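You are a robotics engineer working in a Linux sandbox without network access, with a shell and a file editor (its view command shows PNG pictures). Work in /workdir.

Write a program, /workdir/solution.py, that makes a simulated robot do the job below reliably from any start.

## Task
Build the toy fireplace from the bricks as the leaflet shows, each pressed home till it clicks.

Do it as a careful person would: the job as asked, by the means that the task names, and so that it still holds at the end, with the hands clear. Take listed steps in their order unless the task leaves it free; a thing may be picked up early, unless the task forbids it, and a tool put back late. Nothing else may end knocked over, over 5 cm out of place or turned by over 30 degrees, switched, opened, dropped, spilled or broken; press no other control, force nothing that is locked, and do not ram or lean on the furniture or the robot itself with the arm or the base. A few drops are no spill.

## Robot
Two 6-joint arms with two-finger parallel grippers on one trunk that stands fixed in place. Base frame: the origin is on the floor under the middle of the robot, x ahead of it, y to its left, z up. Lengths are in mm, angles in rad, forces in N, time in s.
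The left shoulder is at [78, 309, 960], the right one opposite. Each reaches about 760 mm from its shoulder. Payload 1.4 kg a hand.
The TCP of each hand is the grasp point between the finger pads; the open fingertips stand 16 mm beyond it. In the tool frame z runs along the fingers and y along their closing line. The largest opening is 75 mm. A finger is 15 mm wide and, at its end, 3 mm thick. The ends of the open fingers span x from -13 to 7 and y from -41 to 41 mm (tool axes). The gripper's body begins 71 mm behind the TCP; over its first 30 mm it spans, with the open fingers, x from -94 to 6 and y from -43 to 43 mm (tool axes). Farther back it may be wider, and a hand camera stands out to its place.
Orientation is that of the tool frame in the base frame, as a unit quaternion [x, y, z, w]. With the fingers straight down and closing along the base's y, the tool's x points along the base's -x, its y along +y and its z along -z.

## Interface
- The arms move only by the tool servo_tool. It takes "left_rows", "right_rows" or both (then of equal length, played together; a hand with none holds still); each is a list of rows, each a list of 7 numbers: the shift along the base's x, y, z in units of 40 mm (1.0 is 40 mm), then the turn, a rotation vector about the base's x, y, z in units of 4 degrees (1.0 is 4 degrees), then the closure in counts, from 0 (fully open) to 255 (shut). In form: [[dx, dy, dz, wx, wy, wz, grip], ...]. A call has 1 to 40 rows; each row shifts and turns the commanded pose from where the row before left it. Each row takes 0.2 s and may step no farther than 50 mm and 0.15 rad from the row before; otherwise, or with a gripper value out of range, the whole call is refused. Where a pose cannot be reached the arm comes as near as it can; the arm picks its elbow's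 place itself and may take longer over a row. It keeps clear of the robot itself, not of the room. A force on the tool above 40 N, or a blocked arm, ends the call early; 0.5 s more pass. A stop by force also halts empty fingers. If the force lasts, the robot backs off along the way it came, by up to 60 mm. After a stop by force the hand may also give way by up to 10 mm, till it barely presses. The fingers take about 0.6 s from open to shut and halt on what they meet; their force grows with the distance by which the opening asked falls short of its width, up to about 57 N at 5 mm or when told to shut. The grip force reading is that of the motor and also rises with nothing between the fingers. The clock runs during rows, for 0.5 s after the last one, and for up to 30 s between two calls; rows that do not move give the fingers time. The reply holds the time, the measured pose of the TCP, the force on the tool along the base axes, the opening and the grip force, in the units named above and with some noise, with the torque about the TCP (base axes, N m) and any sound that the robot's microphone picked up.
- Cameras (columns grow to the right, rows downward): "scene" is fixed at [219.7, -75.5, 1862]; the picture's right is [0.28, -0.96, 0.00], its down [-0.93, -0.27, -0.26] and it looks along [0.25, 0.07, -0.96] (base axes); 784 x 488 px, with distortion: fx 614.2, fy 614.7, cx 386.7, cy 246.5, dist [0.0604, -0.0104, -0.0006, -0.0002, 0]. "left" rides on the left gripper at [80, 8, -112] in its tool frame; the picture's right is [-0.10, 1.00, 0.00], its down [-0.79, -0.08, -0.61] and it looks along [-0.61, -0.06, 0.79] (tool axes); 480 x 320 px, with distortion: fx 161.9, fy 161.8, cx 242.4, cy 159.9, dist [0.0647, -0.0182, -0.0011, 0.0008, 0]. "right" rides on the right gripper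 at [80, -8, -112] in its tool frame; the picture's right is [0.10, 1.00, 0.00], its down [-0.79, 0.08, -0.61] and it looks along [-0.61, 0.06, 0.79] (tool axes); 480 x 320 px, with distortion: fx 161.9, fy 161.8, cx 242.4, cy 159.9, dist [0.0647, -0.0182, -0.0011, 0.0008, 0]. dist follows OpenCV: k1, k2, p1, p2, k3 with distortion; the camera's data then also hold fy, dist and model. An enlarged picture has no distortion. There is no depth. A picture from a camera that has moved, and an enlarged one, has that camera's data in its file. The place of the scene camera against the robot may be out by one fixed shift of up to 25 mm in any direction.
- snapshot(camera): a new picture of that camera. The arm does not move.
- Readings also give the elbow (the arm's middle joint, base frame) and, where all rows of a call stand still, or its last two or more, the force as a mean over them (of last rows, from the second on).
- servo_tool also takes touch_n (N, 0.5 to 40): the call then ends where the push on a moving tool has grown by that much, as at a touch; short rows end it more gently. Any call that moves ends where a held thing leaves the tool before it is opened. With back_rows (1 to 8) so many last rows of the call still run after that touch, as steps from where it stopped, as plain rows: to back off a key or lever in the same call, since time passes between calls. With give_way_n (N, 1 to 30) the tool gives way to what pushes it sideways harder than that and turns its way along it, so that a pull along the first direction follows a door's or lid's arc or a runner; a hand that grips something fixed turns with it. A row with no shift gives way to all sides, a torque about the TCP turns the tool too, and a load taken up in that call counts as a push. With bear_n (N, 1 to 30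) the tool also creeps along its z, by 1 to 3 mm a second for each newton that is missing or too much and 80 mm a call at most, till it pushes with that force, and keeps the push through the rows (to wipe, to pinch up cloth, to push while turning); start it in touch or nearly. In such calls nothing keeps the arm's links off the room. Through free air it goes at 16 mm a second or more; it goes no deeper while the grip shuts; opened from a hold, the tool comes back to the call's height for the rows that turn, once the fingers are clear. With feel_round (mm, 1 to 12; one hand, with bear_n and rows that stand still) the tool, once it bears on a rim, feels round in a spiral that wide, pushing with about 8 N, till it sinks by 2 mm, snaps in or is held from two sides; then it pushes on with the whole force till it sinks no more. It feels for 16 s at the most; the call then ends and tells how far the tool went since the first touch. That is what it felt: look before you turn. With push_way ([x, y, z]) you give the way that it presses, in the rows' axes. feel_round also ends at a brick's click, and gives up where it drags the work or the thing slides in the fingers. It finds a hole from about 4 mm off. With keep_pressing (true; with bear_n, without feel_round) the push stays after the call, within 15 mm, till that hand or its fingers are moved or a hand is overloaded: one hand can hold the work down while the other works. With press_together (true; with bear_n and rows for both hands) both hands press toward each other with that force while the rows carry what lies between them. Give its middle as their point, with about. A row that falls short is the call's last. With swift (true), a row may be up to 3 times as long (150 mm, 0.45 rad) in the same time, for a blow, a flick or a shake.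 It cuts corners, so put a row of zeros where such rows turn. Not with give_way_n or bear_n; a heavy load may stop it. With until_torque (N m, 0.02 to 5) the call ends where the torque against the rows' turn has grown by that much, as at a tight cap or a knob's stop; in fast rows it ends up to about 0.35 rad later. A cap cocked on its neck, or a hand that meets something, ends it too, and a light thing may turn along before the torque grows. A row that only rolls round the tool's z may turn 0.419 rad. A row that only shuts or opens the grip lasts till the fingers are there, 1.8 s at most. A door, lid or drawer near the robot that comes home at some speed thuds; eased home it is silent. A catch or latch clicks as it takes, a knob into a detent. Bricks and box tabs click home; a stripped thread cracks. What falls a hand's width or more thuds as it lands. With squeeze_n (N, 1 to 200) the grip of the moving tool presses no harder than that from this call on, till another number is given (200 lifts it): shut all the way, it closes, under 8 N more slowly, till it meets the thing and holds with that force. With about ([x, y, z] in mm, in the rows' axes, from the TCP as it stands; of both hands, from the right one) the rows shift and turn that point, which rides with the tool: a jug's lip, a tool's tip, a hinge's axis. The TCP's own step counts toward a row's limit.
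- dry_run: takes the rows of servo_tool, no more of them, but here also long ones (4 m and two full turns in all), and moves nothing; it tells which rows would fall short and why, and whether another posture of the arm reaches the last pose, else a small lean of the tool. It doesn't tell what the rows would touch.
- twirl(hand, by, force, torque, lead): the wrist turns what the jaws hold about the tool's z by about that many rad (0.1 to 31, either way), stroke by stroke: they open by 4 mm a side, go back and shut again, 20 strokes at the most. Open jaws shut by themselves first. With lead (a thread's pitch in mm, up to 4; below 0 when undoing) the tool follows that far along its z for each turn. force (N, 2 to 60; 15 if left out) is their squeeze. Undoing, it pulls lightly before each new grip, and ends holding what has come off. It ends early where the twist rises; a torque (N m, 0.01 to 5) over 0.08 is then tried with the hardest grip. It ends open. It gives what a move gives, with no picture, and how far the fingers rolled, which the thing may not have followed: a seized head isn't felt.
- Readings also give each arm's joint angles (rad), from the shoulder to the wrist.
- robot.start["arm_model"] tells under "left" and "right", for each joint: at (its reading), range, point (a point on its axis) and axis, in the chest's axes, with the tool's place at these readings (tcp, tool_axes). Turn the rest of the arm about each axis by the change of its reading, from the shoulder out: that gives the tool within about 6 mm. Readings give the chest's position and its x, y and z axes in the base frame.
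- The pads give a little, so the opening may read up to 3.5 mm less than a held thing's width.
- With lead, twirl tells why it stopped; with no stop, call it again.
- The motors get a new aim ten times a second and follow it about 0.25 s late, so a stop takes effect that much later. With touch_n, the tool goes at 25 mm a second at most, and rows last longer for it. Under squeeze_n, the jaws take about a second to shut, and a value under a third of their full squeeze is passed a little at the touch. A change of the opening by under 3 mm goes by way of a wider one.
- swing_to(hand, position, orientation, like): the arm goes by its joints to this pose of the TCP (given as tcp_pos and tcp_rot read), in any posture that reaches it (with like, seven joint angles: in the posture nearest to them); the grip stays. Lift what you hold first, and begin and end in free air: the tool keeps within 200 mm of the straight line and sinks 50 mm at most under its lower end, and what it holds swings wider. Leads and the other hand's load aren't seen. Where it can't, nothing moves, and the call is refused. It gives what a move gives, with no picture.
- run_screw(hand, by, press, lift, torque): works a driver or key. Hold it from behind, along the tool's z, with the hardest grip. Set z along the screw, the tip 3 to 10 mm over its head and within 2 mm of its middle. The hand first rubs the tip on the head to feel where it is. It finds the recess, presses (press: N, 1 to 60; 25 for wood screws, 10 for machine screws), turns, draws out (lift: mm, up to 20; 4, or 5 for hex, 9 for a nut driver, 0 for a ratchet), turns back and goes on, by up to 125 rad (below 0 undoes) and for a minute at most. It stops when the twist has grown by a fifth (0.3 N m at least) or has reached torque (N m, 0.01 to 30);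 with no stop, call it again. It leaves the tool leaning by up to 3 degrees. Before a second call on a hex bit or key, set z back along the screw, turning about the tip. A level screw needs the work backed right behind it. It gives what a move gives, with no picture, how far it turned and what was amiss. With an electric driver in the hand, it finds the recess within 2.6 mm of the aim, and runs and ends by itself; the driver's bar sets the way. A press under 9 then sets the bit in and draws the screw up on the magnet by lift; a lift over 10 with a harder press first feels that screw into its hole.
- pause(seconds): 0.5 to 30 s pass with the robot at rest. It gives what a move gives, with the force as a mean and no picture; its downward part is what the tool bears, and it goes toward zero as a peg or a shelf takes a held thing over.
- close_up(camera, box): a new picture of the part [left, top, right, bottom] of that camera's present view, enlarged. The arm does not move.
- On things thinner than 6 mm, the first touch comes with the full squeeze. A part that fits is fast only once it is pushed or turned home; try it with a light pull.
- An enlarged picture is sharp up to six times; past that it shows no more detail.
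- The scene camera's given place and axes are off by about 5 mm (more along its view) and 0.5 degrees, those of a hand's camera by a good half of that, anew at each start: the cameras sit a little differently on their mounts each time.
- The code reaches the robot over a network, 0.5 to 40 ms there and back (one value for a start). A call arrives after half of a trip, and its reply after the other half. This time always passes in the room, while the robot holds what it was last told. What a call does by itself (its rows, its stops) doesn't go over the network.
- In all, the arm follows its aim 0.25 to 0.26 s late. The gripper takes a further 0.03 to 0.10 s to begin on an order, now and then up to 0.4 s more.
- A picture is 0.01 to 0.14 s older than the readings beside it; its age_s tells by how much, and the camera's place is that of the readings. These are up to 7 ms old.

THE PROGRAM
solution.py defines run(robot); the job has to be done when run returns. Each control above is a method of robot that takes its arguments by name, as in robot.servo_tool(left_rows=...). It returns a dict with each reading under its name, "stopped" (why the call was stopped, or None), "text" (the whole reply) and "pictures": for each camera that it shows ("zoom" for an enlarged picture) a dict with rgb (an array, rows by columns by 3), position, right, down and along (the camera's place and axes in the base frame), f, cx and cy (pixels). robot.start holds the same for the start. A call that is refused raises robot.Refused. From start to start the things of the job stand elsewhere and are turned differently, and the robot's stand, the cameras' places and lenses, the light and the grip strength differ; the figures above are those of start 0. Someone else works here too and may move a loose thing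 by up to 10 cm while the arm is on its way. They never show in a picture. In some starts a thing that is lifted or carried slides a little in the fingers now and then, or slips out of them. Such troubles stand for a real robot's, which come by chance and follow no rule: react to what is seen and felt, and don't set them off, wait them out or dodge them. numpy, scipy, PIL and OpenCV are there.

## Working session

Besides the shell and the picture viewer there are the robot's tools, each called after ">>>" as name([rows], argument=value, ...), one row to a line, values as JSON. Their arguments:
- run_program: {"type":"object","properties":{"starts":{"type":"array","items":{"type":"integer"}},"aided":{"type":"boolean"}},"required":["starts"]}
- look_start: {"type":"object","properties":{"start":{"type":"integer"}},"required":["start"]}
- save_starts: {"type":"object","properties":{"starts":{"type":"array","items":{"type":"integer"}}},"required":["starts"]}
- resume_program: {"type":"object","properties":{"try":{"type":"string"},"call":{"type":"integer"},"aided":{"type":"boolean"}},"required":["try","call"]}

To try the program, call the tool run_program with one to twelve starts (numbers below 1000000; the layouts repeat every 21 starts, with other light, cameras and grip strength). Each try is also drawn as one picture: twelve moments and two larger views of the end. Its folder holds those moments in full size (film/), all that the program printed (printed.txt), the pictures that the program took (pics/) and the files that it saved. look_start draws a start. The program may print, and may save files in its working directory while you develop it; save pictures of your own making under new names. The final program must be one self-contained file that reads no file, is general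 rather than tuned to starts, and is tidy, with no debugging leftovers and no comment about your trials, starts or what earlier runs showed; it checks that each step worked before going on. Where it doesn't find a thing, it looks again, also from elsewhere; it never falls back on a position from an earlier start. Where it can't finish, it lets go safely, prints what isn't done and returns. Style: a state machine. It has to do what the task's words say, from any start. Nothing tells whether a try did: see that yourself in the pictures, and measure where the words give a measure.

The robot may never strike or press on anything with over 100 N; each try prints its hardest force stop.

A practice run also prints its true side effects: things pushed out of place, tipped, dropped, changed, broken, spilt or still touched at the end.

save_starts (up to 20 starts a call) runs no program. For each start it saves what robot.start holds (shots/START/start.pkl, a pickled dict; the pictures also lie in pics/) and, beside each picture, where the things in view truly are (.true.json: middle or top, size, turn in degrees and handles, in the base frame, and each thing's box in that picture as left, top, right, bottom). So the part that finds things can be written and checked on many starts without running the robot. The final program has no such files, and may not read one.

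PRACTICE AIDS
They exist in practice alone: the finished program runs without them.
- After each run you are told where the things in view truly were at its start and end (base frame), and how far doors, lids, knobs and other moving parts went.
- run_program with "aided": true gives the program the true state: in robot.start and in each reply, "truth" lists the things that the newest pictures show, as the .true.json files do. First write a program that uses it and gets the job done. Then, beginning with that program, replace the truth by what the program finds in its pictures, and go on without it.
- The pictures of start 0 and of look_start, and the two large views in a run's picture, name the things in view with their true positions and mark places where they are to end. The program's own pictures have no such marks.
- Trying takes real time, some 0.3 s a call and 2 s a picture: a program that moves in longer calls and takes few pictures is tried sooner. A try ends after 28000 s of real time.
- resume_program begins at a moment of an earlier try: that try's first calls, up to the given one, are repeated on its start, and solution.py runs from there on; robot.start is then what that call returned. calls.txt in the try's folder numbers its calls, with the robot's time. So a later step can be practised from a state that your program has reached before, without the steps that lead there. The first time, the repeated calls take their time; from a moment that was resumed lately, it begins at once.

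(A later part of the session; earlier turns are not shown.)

```bash
cd /workdir && cat src/c_vision.py
```

```text
# ---------------------------------------------------------------- fitting models to pictures

class Picture:
    """An enlarged picture, which has no distortion."""

    def __init__(self, data):
        self.rgb = np.ascontiguousarray(data["rgb"])
        self.f, self.centre = float(data["f"]), np.array([data["cx"], data["cy"]]) - 0.5
        self.lens = np.array([[self.f, 0, self.centre[0]], [0, self.f, self.centre[1]], [0, 0, 1]])
        self.size = np.array(self.rgb.shape[1::-1])
        axes = Rotation.from_matrix(np.c_[data["right"], data["down"], data["along"]]).as_matrix()
        self.read = pose(data["position"], axes)
        self.soft = cv2.GaussianBlur(self.rgb.astype(np.float32), (0, 0), 0.7) + 20
        self._maps = None

    def edge_maps(self):
        """For eight directions of the normal, how plain an edge each pixel has."""
        if self._maps is None:
            dx, dy = (cv2.Sobel(np.log(self.soft), cv2.CV_32F, *way) / 8 for way in ((1, 0), (0, 1)))
            xx, yy, xy = (dx * dx).mean(2), (dy * dy).mean(2), (dx * dy).mean(2)
            power = xx + yy + 1e-12
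            plain = power / (power + 0.022 ** 2)
            maps = [plain * np.clip(((xx - yy) * np.cos(a) + 2 * xy * np.sin(a)) / power, -0.2, 1)
                    for a in np.arange(8, dtype=np.float32) * np.float32(np.pi / 4)]
            self._maps = np.array([cv2.GaussianBlur(m, (0, 0), 1.0) for m in maps])
            self._maps[:, [0, -1]] = self._maps[:, :, [0, -1]] = 0
        return self._maps

    def project(self, points):
        return self.centre + self.f * points[..., :2] / np.maximum(points[..., 2:], 1)

    def rays(self, pixels):
        flat = (np.asarray(pixels, float) - self.centre) / self.f
        return np.concatenate([flat, np.ones_like(flat[..., :1])], -1)

    def shows(self, pixels, border=2):
        return ((pixels > border) & (pixels < self.size - 1 - border)).all(-1)

    def slopes(self, pixels, normals, offsets):
        """The strength of an edge across each normal, at each offset along it."""
        along = normals[:, ::-1] * (-1, 1)
        change = level = 0
        for side, way in itertools.product((-1.3, 0, 1.3), (-1, 1)):
            at = (pixels + side * along)[:, None] + (offsets + way * 0.75)[None, :, None] * normals[:, None]
            value = cv2.remap(self.soft, at.astype(np.float32), None, cv2.INTER_LINEAR, borderMode=cv2.BORDER_REPLICATE)
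            change, level = change + way * value / 3, level + value / 6
        return norm(change / level.mean(1, keepdims=True)) / np.sqrt(3)


class Outline:
    """Points on the edges of a body that a picture should show; T takes the body's frame to the camera's."""

    def __init__(self, picture, edges, owner=None, on_stud=None):
        self.picture, self.points, self.tangents, self.owner = picture, edges[:, :3], edges[:, 3:], owner
        self.on_stud = np.zeros(len(edges), bool) if on_stud is None else on_stud

    def __len__(self):
        return len(self.points)

    def drawn(self, T):
        """The edge points in the camera's frame, their pixels, and the edges' normals in the picture."""
        seen = carry(T, self.points)
        pixels = self.picture.project(seen)
        along = unit(self.picture.project(seen + 0.1 * self.tangents @ T[:3, :3].T) - pixels)
        return seen, pixels, along[:, ::-1] * (-1, 1)

    def match(self, pixels, normals, reach):
        """For each point, the offset of the likeliest edge along its normal, and how plain that edge is."""
        step = 0.5 if reach < 4 else 1.0
        offsets = np.arange(-np.ceil(reach) - step, np.ceil(reach) + 1.5 * step, step)
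        s = self.picture.slopes(pixels, normals, offsets)
        before, here, after = s[:, :-2], s[:, 1:-1], s[:, 2:]
        plain = here ** 2 / (here ** 2 + 0.03 ** 2) * ((here >= before) & (here > after))
        best = (plain * np.sqrt(here) * np.exp(-(offsets[1:-1] / reach) ** 2)).argmax(1)
        pick = np.arange(len(s)), best
        bend = np.minimum(before[pick] - 2 * here[pick] + after[pick], -1e-9)
        return offsets[1:-1][best] + step * np.clip((before[pick] - after[pick]) / (2 * bend), -0.5, 0.5), plain[pick]

    def support(self, T):
        """For each point, from 0 to 1, how well the picture bears it out."""
        _, pixels, normals = self.drawn(T)
        offset, plain = self.match(pixels, normals, 2)
        return plain * np.exp(-0.5 * (offset / 1.0) ** 2)

    def refine(self, T, reaches, spread, prior=None):
        """Draws the edges onto the picture's. The spread (mm, rad) ties the pose to the prior."""
        prior = T if prior is None else prior
        stiffness = np.diag(1 / np.asarray(spread, float) ** 2)
        for reach in reaches:
            seen, pixels, normals = self.drawn(T)
            offset, plain = self.match(pixels, normals, reach)
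            pull = np.c_[normals, -dot(normals, seen[:, :2]) / seen[:, 2]] * (self.picture.f / seen[:, 2:])
            pull = pull @ T[:3, :3]
            J = np.c_[pull, np.cross(self.points, pull)]
            strayed, change = to_twist(inv(prior) @ T), np.zeros(6)
            for scale in (reach / 2, reach / 3, reach / 4):
                scale = max(scale, 0.6)
                weight = plain / (1 + ((offset - J @ change) / scale) ** 2) / (3 * scale) ** 2
                self.information = J.T @ (J * weight[:, None]) + stiffness
                change = np.linalg.solve(self.information, J.T @ (weight * offset) - stiffness @ strayed)
            T = T @ from_twist(change)
        return T

    def search(self, T, span, step, turns=(0,), axes=(0, 1, 5), count=1):
        """The best poses on a grid of shifts along two axes and turns about a third (numbered as in a twist)."""
        maps = self.picture.edge_maps()
        grid = np.arange(-int(span / step), int(span / step) + 1) * step
        shifts = np.stack(np.meshgrid(grid, grid, indexing="ij"), -1).reshape(-1, 2).astype(np.float32)
        chosen = np.concatenate([group[np.linspace(0, len(group) - 1, min(len(group), 170)).astype(int)]
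                                 for group in (np.flatnonzero(self.on_stud), np.flatnonzero(~self.on_stud))])
        found = []
        for angle in turns:
            spun = from_twist(np.eye(6)[axes[2]] * angle)
            seen, _, normals = (values[chosen] for values in self.drawn(T @ spun))
            ways = np.round(np.arctan2(normals[:, 1], normals[:, 0]) / np.pi * len(maps)).astype(int) % len(maps)
            moved = seen.astype(np.float32) + (shifts @ T[:3, list(axes[:2])].T.astype(np.float32))[:, None]
            u, v = np.clip(self.picture.project(moved) + 0.5, 0, self.picture.size - 1).astype(int).T
            score = maps[ways[:, None], v, u].mean(0)
            peaks = np.flatnonzero(score >= cv2.dilate(score.reshape(len(grid), -1), np.ones((5, 5))).ravel())
            for k in peaks[np.argsort(-score[peaks])[:count]]:
                found.append((score[k], T @ pose(shifts[k] @ np.eye(3)[list(axes[:2])]) @ spun))
        return [T for _, T in sorted(found, key=lambda item: -item[0])[:count]]


def trace(picture, parts, T, screens=(), margin=1.5):
    """The outline of rigidly joined bricks, (shape, place) each; T takes their frame to the camera's."""
    eye = inv(T)[:3, 3]
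    edges, owner, on_stud = [], [], []
    for index, (shape, place) in enumerate(parts):
        own, flags = shape.edges, shape.on_stud
        if shape.form == "round":
            side = unit(np.cross(carry(inv(place), eye), UP)) * shape.half[0]
            own = np.vstack([own] + [line_samples(s * side, s * side + UP * shape.height, 0.8) for s in (-1, 1)])
            flags = np.r_[flags, np.zeros(len(own) - len(flags), bool)]
        edges.append(np.c_[carry(place, own[:, :3]), own[:, 3:] @ place[:3, :3].T])
        owner.append(np.full(len(own), index))
        on_stud.append(flags)
    edges, owner, on_stud = np.vstack(edges), np.concatenate(owner), np.concatenate(on_stud)
    seen = carry(T, edges[:, :3])
    keep = np.flatnonzero((seen[:, 2] > 20) & picture.shows(picture.project(seen), 4))
    bodies = [(solid.moved(T @ place), -0.12) for shape, place in parts for solid in shape.solids]
    for solid, grown in [(screen, margin) for screen in screens] + bodies:
        keep = keep[~solid.hides(seen[keep], grown)]
    studs = np.vstack([carry(place, shape.studs) for shape, place in parts])
    keep = keep[~behind_studs(edges[keep, :3], eye, studs)]
    return Outline(picture, edges[keep], owner[keep], on_stud[keep])


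def behind_studs(points, eye, studs):
    hidden = np.zeros(len(points), bool)
    for level in np.unique(studs[:, 2].round(1)):
        row = studs[np.abs(studs[:, 2] - level) < 0.1]
        near = np.flatnonzero((points[:, 2] < level + STUD_HEIGHT - 0.2) & (points[:, 2] > level - 25))
        p = points[near]
        run = (eye - p)[:, :2] / np.maximum(eye[2] - p[:, 2:], 1)
        to = row[None, :, :2] - p[:, None, :2]
        rise = dot(to, run[:, None]) / np.maximum(dot(run, run), 1e-9)[:, None]
        rise = np.clip(rise, np.maximum(level - p[:, 2:], 0), level + STUD_HEIGHT - p[:, 2:])
        hidden[near] |= (norm(to - rise[..., None] * run[:, None]) < STUD_RADIUS - 0.1).any(1)
    return hidden


def fingertip_edges(side, width):
    """The outline of the end of one finger as the hand's camera sees it, in the tool frame."""
    strokes = [((6, 2.9, 14.5), (6, 7.6, -11.5), 1.0), ((6, 0.7, 16), (6, 2.2, 16), 0.1),
               ((5, 0, 16.3), (-6, 0, 16.3), 0.5)]
    place = lambda p: np.array([p[0], side * (width / 2 + p[1]), p[2]])
    return np.vstack([line_samples(place(a), place(b), spacing) for a, b, spacing in strokes])


def find_fingers(picture, mount, width):
    """The camera's true pose on the hand, from where it sees the fingertips; None if they are not plain."""
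    T, rows, sums = inv(mount), [], []
    for side in (-1, 1):
        outline = Outline(picture, fingertip_edges(side, width))
        tip = np.array([6, side * (width / 2 + 1.5), 16])
        ray = unit(carry(outline.search(T, 9, 0.2)[0], tip))
        across = np.eye(3) - np.outer(ray, ray)
        rows.append(across)
        sums.append(-across @ T[:3, :3] @ tip)
    T = pose(np.linalg.lstsq(np.vstack(rows), np.concatenate(sums), rcond=None)[0], T[:3, :3])
    outline = Outline(picture, np.vstack([fingertip_edges(side, width) for side in (-1, 1)]))
    T = outline.refine(T, (5, 3, 2, 2), (3, 3, 3, 0.003, 1e-4, 0.003))
    if outline.support(T).mean() > 0.6 and norm(inv(T)[:3, 3] - mount[:3, 3]) < 14:
        return inv(T)
    return None


def green_mask(rgb):
    r, g, b = np.moveaxis(cv2.GaussianBlur(rgb, (0, 0), 1).astype(np.float32), 2, 0)
    mask = ((g > 1.25 * r + 3) & (g > 1.3 * b + 3) & (g * g > 2.2 * r * b)).astype(np.uint8)
    return cv2.morphologyEx(mask, cv2.MORPH_CLOSE, np.ones((3, 3)))


def on_level(picture, camera, pixels, z):
    """Where the rays through the pixels meet the level z."""
    rays = picture.rays(pixels) @ camera[:3, :3].T
    return camera[:3, 3] + rays * ((z - camera[2, 3]) / np.minimum(rays[..., 2:], -1e-3))


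def find_base(picture, camera, screens, built=()):
    """The base plate's pose in the camera's frame, from its colour and corners; None if not seen."""
    count, labels, stats, _ = cv2.connectedComponentsWithStats(green_mask(picture.rgb))
    level = camera[2, 3] - 300
    corners = np.c_[np.array([(-1, -1), (1, -1), (1, 1), (-1, 1)]) * (BASE.half + 1), np.full(4, 4.0)]
    for label in 1 + np.argsort(-stats[1:, cv2.CC_STAT_AREA])[:2]:
        hull = cv2.convexHull(cv2.findNonZero((labels == label).astype(np.uint8)))
        if len(hull) < 5:
            continue
        flat = on_level(picture, camera, hull[:, 0], level)[:, :2].astype(np.float32)
        middle, size, angle = cv2.minAreaRect(flat)
        if not 1.25 * min(size) < max(size) < 2.2 * min(size):
            continue
        T = inv(camera) @ shift(*middle, level) @ turn(z=(angle + 90 * (size[0] < size[1])) * DEG)
        T[:3, 3] *= (2 * BASE.half.sum() + 4) / sum(size)
        T = T @ shift(z=-4)
        quad = cv2.approxPolyN(hull.astype(np.float32), 4).reshape(-1, 2).astype(float)
        drawn = picture.project(carry(T, corners))
        quad = min((np.roll(quad[::way], k, 0) for k in range(4) for way in (1, -1)),
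                   key=lambda q: norm(q - drawn).sum())
        _, spin, place = cv2.solvePnP(corners, quad, picture.lens, None, to_twist(T)[3:].copy(), T[:3, 3].copy(), True)
        for T in (from_twist(np.r_[place.ravel(), spin.ravel()]), T):
            fit = max((fit_parts(picture, parts_of(built), T @ twin, screens, 5, (30, 30, 30, 0.3, 0.3, 0.3), (7, 6, 5, 4))
                       for twin in BASE.twins[:2 if built else 1]), key=lambda fit: fit.quality)
            if fit.quality > 0.7 and lean_of(camera @ fit.T) < 12 * DEG:
                return fit.T
    return None


class Fit:
    def __init__(self, T, outline):
        self.T, self.outline = T, outline
        self.support = outline.support(T) if len(outline) > 20 else np.zeros(len(outline))
        self.quality = self.support.mean() if len(outline) > 20 else 0.0


def fit_parts(picture, parts, T, screens, span, spread, reaches=(5, 4), turns=(0,), axes=(0, 1, 5), count=1):
    """Searches round the pose T, then refines the best finds; gives the one the picture bears out best."""
    outline = trace(picture, parts, T, screens)
    if len(outline) <= 20:
        return Fit(T, outline)
    step = max(1.5 * carry(T, outline.points)[:, 2].mean() / picture.f, span / 25)
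    fits = []
    for start in outline.search(T, span, step, turns, axes, count) if span else [T]:
        guess = start
        for stage in (tuple(reaches) + (3,), (3, 2, 2, 1.5)):
            outline = trace(picture, parts, guess, screens)
            if len(outline) > 20:
                guess = outline.refine(guess, stage, spread, start)
        fits.append(Fit(guess, outline))
    return max(fits, key=lambda fit: fit.quality)
```

```bash
cd /workdir && cat src/d_arm.py src/e_table.py
```

```text
# ---------------------------------------------------------------- one arm

WIDEST, TIP = 75.0, 16.0


def slab(*levels):
    return Solid([(x, y, z) for z, xs, ys in levels for x in xs for y in ys])


FINGER = (slab((TIP, (6.5, -7), (0, 3)), (-10, (6.5, -32), (0, 8))),
          slab((-10, (6.5, -32), (0, 8)), (-32, (6.5, -53), (0, 22)), (-68, (6.5, -88), (0, 25))))
PALM = slab((-66, (9, -95), (-62, 62)), (-101, (9, -95), (-62, 62)))
WRIST = slab((-101, (-9, -79), (-35, 35)), (-135, (20, -115), (-68, 68)), (-270, (20, -115), (-68, 68)))
BOOM = slab((-98, (62, 108), (-28, 28)), (-145, (-10, 108), (-28, 28)))


def finger_solids(width):
    mirror = np.diag([1.0, -1, 1, 1])
    return [part.moved(side @ shift(y=width / 2)) for side in (np.eye(4), mirror) for part in FINGER]


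def clearance(tool, openings, points, level):
    """How far the hand, at these openings, keeps from the points and its body from the table."""
    near = carry(inv(tool), points)
    near[:, 1] = np.abs(near[:, 1])
    near = near[(near[:, 2] < TIP + 20) & (near[:, 1] < 90) & (np.abs(near[:, 0]) < np.minimum(70 - near[:, 2], 140))]
    gaps = [carry(tool, solid.corners)[:, 2].min() - level - 4 for solid in (PALM, WRIST, BOOM)]
    gaps += [solid.gap(near[near[:, 2] < -40]).min(initial=25) - 5 for solid in (PALM, WRIST, BOOM)]
    gaps += [part.gap(near - (0, width / 2, 0)).min(initial=20) for width in openings for part in FINGER]
    return min(gaps)


class Trouble(Exception):
    """A step did not work; the message says what was seen."""


class Arm:
    """One arm with its camera. Its poses are true ones, corrected for the errors of its readings."""

    # How large each error may be: the arm's seat, the joints' zeros, their sag, and the camera's mount.
    LIKELY = np.r_[[3] * 3, [0.3 * DEG] * 3, [1.5 * DEG] * 6, [0.7 * DEG] * 2, [2 * DEG] * 2, [3] * 3, [0.4 * DEG] * 3]
    STIFFNESS = np.array([300, 300, 300, 11, 11, 11]) * 1000.0

    def __init__(self, robot, side, sounds):
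        self.robot, self.side, self.sounds = robot, side, sounds
        start = robot.start
        self.chain = Chain(start["arm_model"][side], pose(start["chest position"], np.array(start["chest axes"]).T))
        first = start["pictures"][side]
        self.view, self.bulge = Picture(first), np.array(first.get("dist", [0, 0]))[:2]
        self.mount = inv(self.chain.tool) @ self.view.read
        self.mount[:3, 3] = 80, np.sign(self.mount[1, 3]) * 7.9, -111.6
        self.bias = (self.view.read @ inv(self.mount) - self.chain.tool)[:3, 3]
        self.eye = self.mount.copy()
        self.errors = np.zeros(len(self.LIKELY))
        self.outward = np.sign(self.chain.foot[1])
        self.opening, self.table_colour = WIDEST, None
        self.note(start)
        self.aim = self.read

    def note(self, reply):
        axes = Rotation.from_quat(reply[self.side + "_tcp_rot"]).as_matrix()
        self.read = pose(reply[self.side + "_tcp_pos"] + self.bias, axes)
        self.width = reply[self.side + "_width"]
        self.force = np.array(reply[self.side + "_contact_force"])
        self.listen(reply)

    def listen(self, reply):
        self.sounds += re.findall("click|pop", str(reply.get("heard")))

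    def camera_at(self, read, errors=None):
        e = self.errors if errors is None else errors
        q = self.chain.joints(read)
        _, points, axes = self.chain.forward(q)
        levers = dot(axes, np.cross(carry(read, (-44, 0, -100)) - points, -UP)) / 300
        bent = self.chain.forward(q + e[6:12] + np.r_[0, e[12:16], 0] * levers)[0]
        seat = shift(*self.chain.foot, self.chain.shoulder[1])
        return seat @ from_twist(e[:6]) @ inv(seat) @ bent @ self.mount @ from_twist(e[16:])

    @property
    def camera(self):
        return self.camera_at(self.read)

    @property
    def tool(self):
        return self.camera @ inv(self.eye)

    def reading_for(self, tool):
        read = tool
        for _ in range(4):
            if self.chain.room(read) < -0.1:
                break
            read = read @ inv(self.camera_at(read) @ inv(self.eye)) @ tool
        return read

    def room(self, tools):
        return self.chain.room(tools @ (self.eye @ inv(self.mount @ from_twist(self.errors[16:]))), self.errors[6:12])

    def screens(self):
        """The hand's own parts, in its camera's frame."""
        return [solid.moved(inv(self.eye)) for solid in finger_solids(self.width) + [PALM]]

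    def enlarge(self, box):
        reply = self.robot.close_up(camera=self.side, box=np.round(box, 1).tolist())
        picture = Picture(reply["pictures"]["zoom"])
        self.read = picture.read @ inv(self.mount)
        self.listen(reply)
        return picture

    def look(self, points, least=40):
        """An enlarged picture that takes in the points (camera frame) as far as the view does."""
        flat = points[:, :2] / np.maximum(points[:, 2:], 0.4 * norm(points)[:, None])
        r2 = np.minimum(dot(flat, flat), 2.5)[:, None]
        pixels = self.view.centre + self.view.f * flat * (1 + self.bulge[0] * r2 + self.bulge[1] * r2 ** 2)
        low, high = np.clip([pixels.min(0), pixels.max(0)], 0, self.view.size)
        half = self.view.size * np.clip(((high - low) / self.view.size).max() / 2, least / self.view.size[0], 0.5)
        middle = np.clip((low + high) / 2, half, self.view.size - half)
        return self.enlarge(np.r_[middle - half, middle + half])

    def look_at(self, place, radius):
        return self.look(carry(inv(self.camera), place) + radius * np.vstack([COMPASS, UP / 2, -UP / 2]))

    def play(self, reads, rest=1, free=True):
        """Steps through the poses (as read), then stands for some rows.

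        In free air, the way the arm comes to rest off its command is learnt and allowed for in the next move.
        """
        closure = float(np.clip(255 * (1 - self.opening / WIDEST), 0, 255))
        rows = []
        for read in reads:
            step, spin = (read - self.aim)[:3, 3], to_twist(read @ inv(self.aim))[3:]
            count = int(max(norm(step) / 45, norm(spin) / 0.14)) + 1
            rows += [np.r_[step / 40 / count, spin / (4 * DEG) / count, closure].tolist()] * count
            self.aim = read
        rows += [[0.0] * 6 + [closure]] * rest
        for first in range(0, len(rows), 40):
            try:
                reply = self.robot.servo_tool(**{self.side + "_rows": rows[first:first + 40]})
            except self.robot.Refused as refusal:
                self.aim = self.read
                raise Trouble(str(refusal)) from None
            self.note(reply)
            if reply["stopped"] or "out of reach" in reply["text"]:
                self.aim = self.read
                raise Trouble(reply["stopped"] or f"the {self.side} arm fell short")
        if free:
            self.aim = between(self.aim, self.read, 0.5 if norm((self.aim - self.read)[:3, 3]) < 5 else 1)

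    def follow(self, way, pace=40, **options):
        """Goes along a way of true poses, gathering speed at its start and easing in at its end."""
        way = [self.tool] + list(way)
        legs = [max(norm((b - a)[:3, 3]) / pace, norm(to_twist(b @ inv(a))[3:]) / 0.13, 1e-6)
                for a, b in zip(way, way[1:])]
        marks, steps = np.r_[0, np.cumsum(legs)], np.zeros(1)
        while steps.sum() < marks[-1]:
            rows = np.arange(len(steps) + 1.0)
            steps = np.minimum(np.minimum(0.4 + 0.35 * rows, 0.1 + 0.25 * rows[::-1]), 1)
        along = np.interp(np.cumsum(steps) / steps.sum() * marks[-1], marks, np.arange(len(way)))
        poses = [between(way[int(t)], way[int(t) + 1], t % 1) for t in np.minimum(along, len(legs) - 1e-9)]
        self.play([self.reading_for(tool) for tool in poses], **options)

    def raised(self, tool, height):
        """The pose lifted to the height, and drawn in toward the shoulder as far as the arm needs."""
        inward = np.r_[unit(self.chain.foot - tool[:2, 3]), 0]
        rise = max(0, height - tool[2, 3])
        tries = np.array([shift(*inward * pull + UP * rise * share) @ tool
                          for share in (1, 0.75, 0.5, 0.25) for pull in np.linspace(0, 1.5 * rise * share, 25)])
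        return next(iter(tries[self.room(tries) > min(0.05, self.room(tool))]), tool)

    def lift(self, rise):
        self.follow([self.raised(self.tool, self.tool[2, 3] + rise * share) for share in (0.3, 0.65, 1)], pace=15)

    def swing(self, end, height):
        """A way up to the height, round by an even turn of all joints, and down to the end."""
        a, b = self.raised(self.tool, height), self.raised(end, height)
        qa, qb = self.chain.joints(a), self.chain.joints(b)
        count = int(max(norm((b - a)[:3, 3]) / 20, np.abs(qb - qa).max() / 0.12)) + 2
        over = [self.chain.forward(qa + (qb - qa) * t)[0] for t in np.linspace(0, 1, count)[1:-1]]
        return [a] + [self.raised(tool, min(a[2, 3], b[2, 3])) for tool in over] + [b, end]

    def leaning(self, read, force, point):
        """The command with which the soft joints, standing at this pose, put the force on the point."""
        q = self.chain.joints(read)
        _, points, axes = self.chain.forward(q)
        torques = dot(axes, np.cross(carry(read, point) - points, force))
        for share in (1, 0.8, 0.6, 0.4, 0.2, 0):
            command = self.chain.forward(q + torques / self.STIFFNESS * np.r_[1, 1, 1, share, share, share])[0]
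            if self.chain.room(command) > 0.01:
                break
        return command

    def grip(self, opening, **options):
        self.opening = opening
        self.play([], rest=3, **options)


def fit_errors(sights, base):
    """Fits each arm's errors and the base plate's pose to sights of it: (arm, reading, pose in the camera)."""
    arms = list(dict.fromkeys(arm for arm, _, _ in sights))
    size = len(Arm.LIKELY)
    scale = np.array([1.2, 1.2, 1.5, 7 / DEG, 7 / DEG, 7 / DEG])
    level = lambda v: shift(*base[:3, 3] + v[:3]) @ turn(z=yaw_of(base) + v[3] * DEG)

    def misfit(sight, own, common):
        arm, read, seen = sight
        return to_twist(inv(level(common)) @ arm.camera_at(read, own * Arm.LIKELY) @ seen) * scale

    x = np.zeros(size * len(arms) + 4)
    for round_ in range(4):
        tie = np.r_[np.ones(len(x) - 4), np.zeros(4)]
        A, b, misfits = np.diag(tie), -tie * x, []
        for sight in sights:
            used = np.r_[arms.index(sight[0]) * size + np.arange(size), len(x) - 4 + np.arange(4)]
            off = misfit(sight, *np.split(x[used], [size]))
            J = np.array([misfit(sight, *np.split(x[used] + d, [size])) - off for d in 0.01 * np.eye(size + 4)]).T * 100
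            weight = 1 / (1 + dot(off, off) / 25) if round_ > 1 else 1
            A[np.ix_(used, used)] += weight * J.T @ J
            b[used] -= weight * J.T @ off
            misfits.append(norm(off))
        x += np.linalg.solve(A, b)
    for k, arm in enumerate(arms):
        arm.errors = x[k * size:(k + 1) * size] * Arm.LIKELY
    return level(x[-4:]), np.array(misfits)


# ---------------------------------------------------------------- the table and what lies on it

def tint(rgb):
    """A colour without its brightness."""
    logs = np.log(np.asarray(rgb, float) + 8)
    return logs - logs.mean(-1, keepdims=True)


def disc(radius):
    return cv2.getStructuringElement(cv2.MORPH_ELLIPSE, (2 * int(round(radius)) + 1,) * 2)


def silhouette(picture, solids, grow=0):
    """The pixels that the solids (camera frame) cover."""
    mask = np.zeros(picture.rgb.shape[:2], np.uint8)
    for solid in solids:
        if solid.corners[:, 2].max() > 20:
            pixels = np.clip(picture.project(solid.corners), -30000, 30000)
            cv2.fillConvexPoly(mask, cv2.convexHull(pixels.round().astype(np.int32)), 1)
    return cv2.dilate(mask, disc(grow))


def colour_round(picture, T):
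    """The table's colour round the base plate, which has the pose T in the camera's frame."""
    outer, inner = (silhouette(picture, [Solid(carry(T, BASE.corners * scale))]) for scale in (1.5, 1.15))
    return np.median(picture.rgb[outer > inner], 0)


def bare_table(picture, colour):
    """The pixels of the large smooth regions that have the table's tint."""
    logs = np.log(cv2.GaussianBlur(picture.soft, (0, 0), 0.9))
    steep = np.sqrt(sum(cv2.Sobel(logs, cv2.CV_32F, *way) ** 2 for way in ((1, 0), (0, 1))).mean(2)) / 8
    off = norm(tint(cv2.GaussianBlur(picture.rgb, (0, 0), 1.5)) - tint(colour))
    smooth = cv2.morphologyEx(((steep < 0.028) & (off < 0.14)).astype(np.uint8), cv2.MORPH_OPEN, disc(2))
    count, labels, stats, _ = cv2.connectedComponentsWithStats(smooth, connectivity=4)
    large = [k for k in range(1, count) if stats[k, cv2.CC_STAT_AREA] > 3000 and np.median(off[labels == k]) < 0.07]
    return cv2.dilate(np.isin(labels, large).astype(np.uint8), disc(1))


class Piece:
    """A loose brick and its pose."""

    def __init__(self, shape, place):
        self.shape, self.place, self.failures = shape, place, 0

    @property
    def middle(self):
        return carry(self.place, self.shape.middle)


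class Table:
    """A map of where the table's top was seen."""

    CELL, SIZE = 2.5, (480, 880)

    def __init__(self, level):
        self.level = level
        self.frame = shift(0, -self.CELL * self.SIZE[1] / 2, level) @ np.diag([self.CELL, self.CELL, 1, 1])
        self.top = self.bare = np.zeros(self.SIZE[::-1], np.uint8)
        self.fence, self.inset = np.zeros((0, 3)), np.zeros(self.top.shape)

    def places(self, mask):
        return carry(self.frame, np.c_[columns, rows, 0 * rows])

    def flat(self, picture, camera, mask):
        """A mask of the picture, laid on the map."""
        H = picture.lens @ (inv(camera) @ self.frame)[:3][:, [0, 1, 3]]
        ahead = H[2, 0] * np.arange(self.SIZE[0]) + H[2, 1] * np.arange(self.SIZE[1])[:, None] + H[2, 2] > 0
        return cv2.warpPerspective(mask, H, self.SIZE, flags=cv2.WARP_INVERSE_MAP | cv2.INTER_NEAREST) * ahead

    def add(self, pictures, camera, screens, colour, known):
        """Enters pictures from one place. Gives the middle and radius of each small patch that is not explained."""
        bare, hidden, viewed = (np.zeros_like(self.top) for _ in range(3))
        solids = screens + [shape.hull.moved(inv(camera) @ place) for shape, place in known]
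        for picture in pictures:
            hand = silhouette(picture, screens, 4)
            bare |= self.flat(picture, camera, bare_table(picture, colour) & ~hand)
            hidden |= self.flat(picture, camera, silhouette(picture, solids, 4))
            viewed |= self.flat(picture, camera, 1 - hand)
        self.top, self.bare = self.top | bare, cv2.erode(bare, disc(2))
        patches = cv2.morphologyEx(bare, cv2.MORPH_CLOSE, disc(40 / self.CELL)) & viewed & ~bare & ~hidden
        count, labels = cv2.connectedComponents(cv2.morphologyEx(patches, cv2.MORPH_OPEN, disc(2)))
        found = [self.places(labels == k) for k in range(1, count)]
        return [(p.mean(0), norm(p - p.mean(0)).max()) for p in found if len(p) * self.CELL ** 2 > 200]

    def lacks(self, piece, camera):
        """Whether the last pictures showed bare table where they should have shown the piece."""
        rays = carry(piece.place, piece.shape.skin) - camera[:3, 3]
        return self.bare[self.cells(camera[:3, 3] + rays * (self.level - camera[2, 3]) / rays[:, 2:])].mean() > 0.8

    def outline(self, base):
        """Finds the table's edges. All but the near one count as a fence: the leaflet or a wall may stand there."""
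        corners = carry(np.linalg.inv(self.frame) @ base, BASE.corners * 1.3)[:, :2].astype(np.int32)
        cv2.fillConvexPoly(self.top, cv2.convexHull(corners), 1)
        top = cv2.morphologyEx(self.top, cv2.MORPH_CLOSE, disc(40 / self.CELL))
        labels = cv2.connectedComponents(top)[1]
        top = (labels == labels[tuple(corners.mean(0).astype(int)[::-1])]).astype(np.uint8)
        self.inset = cv2.distanceTransform(top, cv2.DIST_L2, 5) * self.CELL
        soft = cv2.GaussianBlur(top.astype(np.float32), (0, 0), 8)
        rim = top > cv2.erode(top, disc(1))
        outward = -unit(np.stack(np.gradient(soft)[::-1] + (0 * soft,), -1)[rim])
        far = np.flatnonzero(outward[:, 0] > -0.5)[::3]
        self.fence = np.vstack([self.places(rim)[far] + height * (UP + 0.2 * outward[far] * (1, 0, 0))
                                for height in (5, 25, 50, 80, 110, 140, 170, 200, 230)])

    def cells(self, points):
        cells = carry(np.linalg.inv(self.frame), points)[..., :2].round().astype(int)
        cells = np.clip(cells, 0, np.array(self.SIZE) - 1)
        return cells[..., 1], cells[..., 0]


def find_studs(picture, T, span, screens):
    """The tops of the upright studs round the pose T (camera frame), in groups that lie on one grid."""
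    outline = Outline(picture, np.vstack([ring_samples(0 * UP, r, 16) for r in (STUD_BORE, STUD_RADIUS)]))
    finds = outline.search(T, span, max(norm(T[:3, 3]) / picture.f, span / 110), count=60)
    finds = [outline.refine(find, (2, 2), (2, 2, 1e-3, 1e-4, 1e-4, 1e-4)) for find in finds]
    hidden, studs = silhouette(picture, screens), []
    for support, stud in sorted(((outline.support(find).mean(), find[:3, 3]) for find in finds), key=lambda s: -s[0]):
        pixel = picture.project(stud)
        if (support > 0.62 and picture.shows(pixel) and not hidden[int(pixel[1]), int(pixel[0])]
                and all(norm(stud - other) > 10 for other in studs)):
            studs.append(stud)
    studs = np.reshape(studs, (-1, 3))
    count, labels = connected_components(np.abs(norm(studs[:, None] - studs) - PITCH) < 1.6)
    return [studs[labels == k] for k in range(count)]


def poses_on(shape, studs):
    """The upright poses of a shape that account for most of the studs (their tops), and for most of its own."""
    nearest = studs[np.abs(norm(studs - studs[0]) - PITCH).argmin()] - studs[0]
    own, found = shape.studs + UP * STUD_HEIGHT, []
    for yaw, first in itertools.product(np.arange(0, shape.period - 0.1, np.pi / 2), own):
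        T = shift(*studs[0]) @ turn(z=np.arctan2(nearest[1], nearest[0]) + yaw) @ shift(*-first)
        mine, seen = np.nonzero(norm(carry(T, own)[:, None] - studs) < 5)
        if len(mine) >= max(0.6 * len(own), 0.65 * len(studs)):
            a, b = own[mine] - own[mine].mean(0), studs[seen] - studs[seen].mean(0)
            spin = turn(z=np.arctan2(np.cross(a, b)[:, 2].sum(), dot(a, b).sum()))
            found.append((len(mine), shift(*studs[seen].mean(0)) @ spin @ shift(*-own[mine].mean(0))))
    return [T for count, T in found if count == max(count for count, _ in found)]


def identify(picture, camera, screens, colour, place, span):
    """The bricks that stand upright on the table within the span of the place."""
    bare = bare_table(picture, colour) > 0
    table = np.median(picture.rgb[bare], 0) if bare.any() else colour
    view, found = inv(camera), []
    for studs in find_studs(picture, view @ shift(*place + UP * 17), span, screens):
        rims = studs[:, None] + ring_samples(0 * UP, (STUD_BORE + STUD_RADIUS) / 2, 12)[:, :3] @ view[:3, :3].T
        columns, rows = np.clip(picture.project(rims.reshape(-1, 3)).round(), 0, picture.size - 1).astype(int).T
        rgb, options = np.median(picture.rgb[rows, columns], 0), []
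        seen = np.r_[tint(rgb) - tint(table), np.log((rgb.mean() + 8) / (table.mean() + 8))]
        for shape in KINDS:
            unlike = norm((seen - shape.colour) * (1, 1, 1, 0.4)) / (0.15 + 0.2 * norm(shape.colour))
            tops = on_level(picture, camera, picture.project(studs), place[2] + shape.height + STUD_HEIGHT)
            for T in poses_on(shape, tops) if unlike < 1 else ():
                fit = fit_parts(picture, alone(shape), view @ T, screens, 0, (4, 4, 4, 0.01, 0.01, 0.1), (4, 4))
                if fit.quality > 0.65:
                    options.append(((fit.support - 0.5).sum() * (1 - 0.4 * unlike), shape, fit))
        if options:
            _, shape, fit = max(options, key=lambda option: option[0])
            surround = carry(fit.T, shape.hull.corners + 7 * unit(shape.hull.corners * (1, 1, 0)))
            if picture.shows(picture.project(surround)).all() and len(fit.outline) > 0.9 * len(trace(picture, alone(shape), fit.T)):
                found.append(Piece(shape, levelled(camera @ fit.T)))
    return found
```

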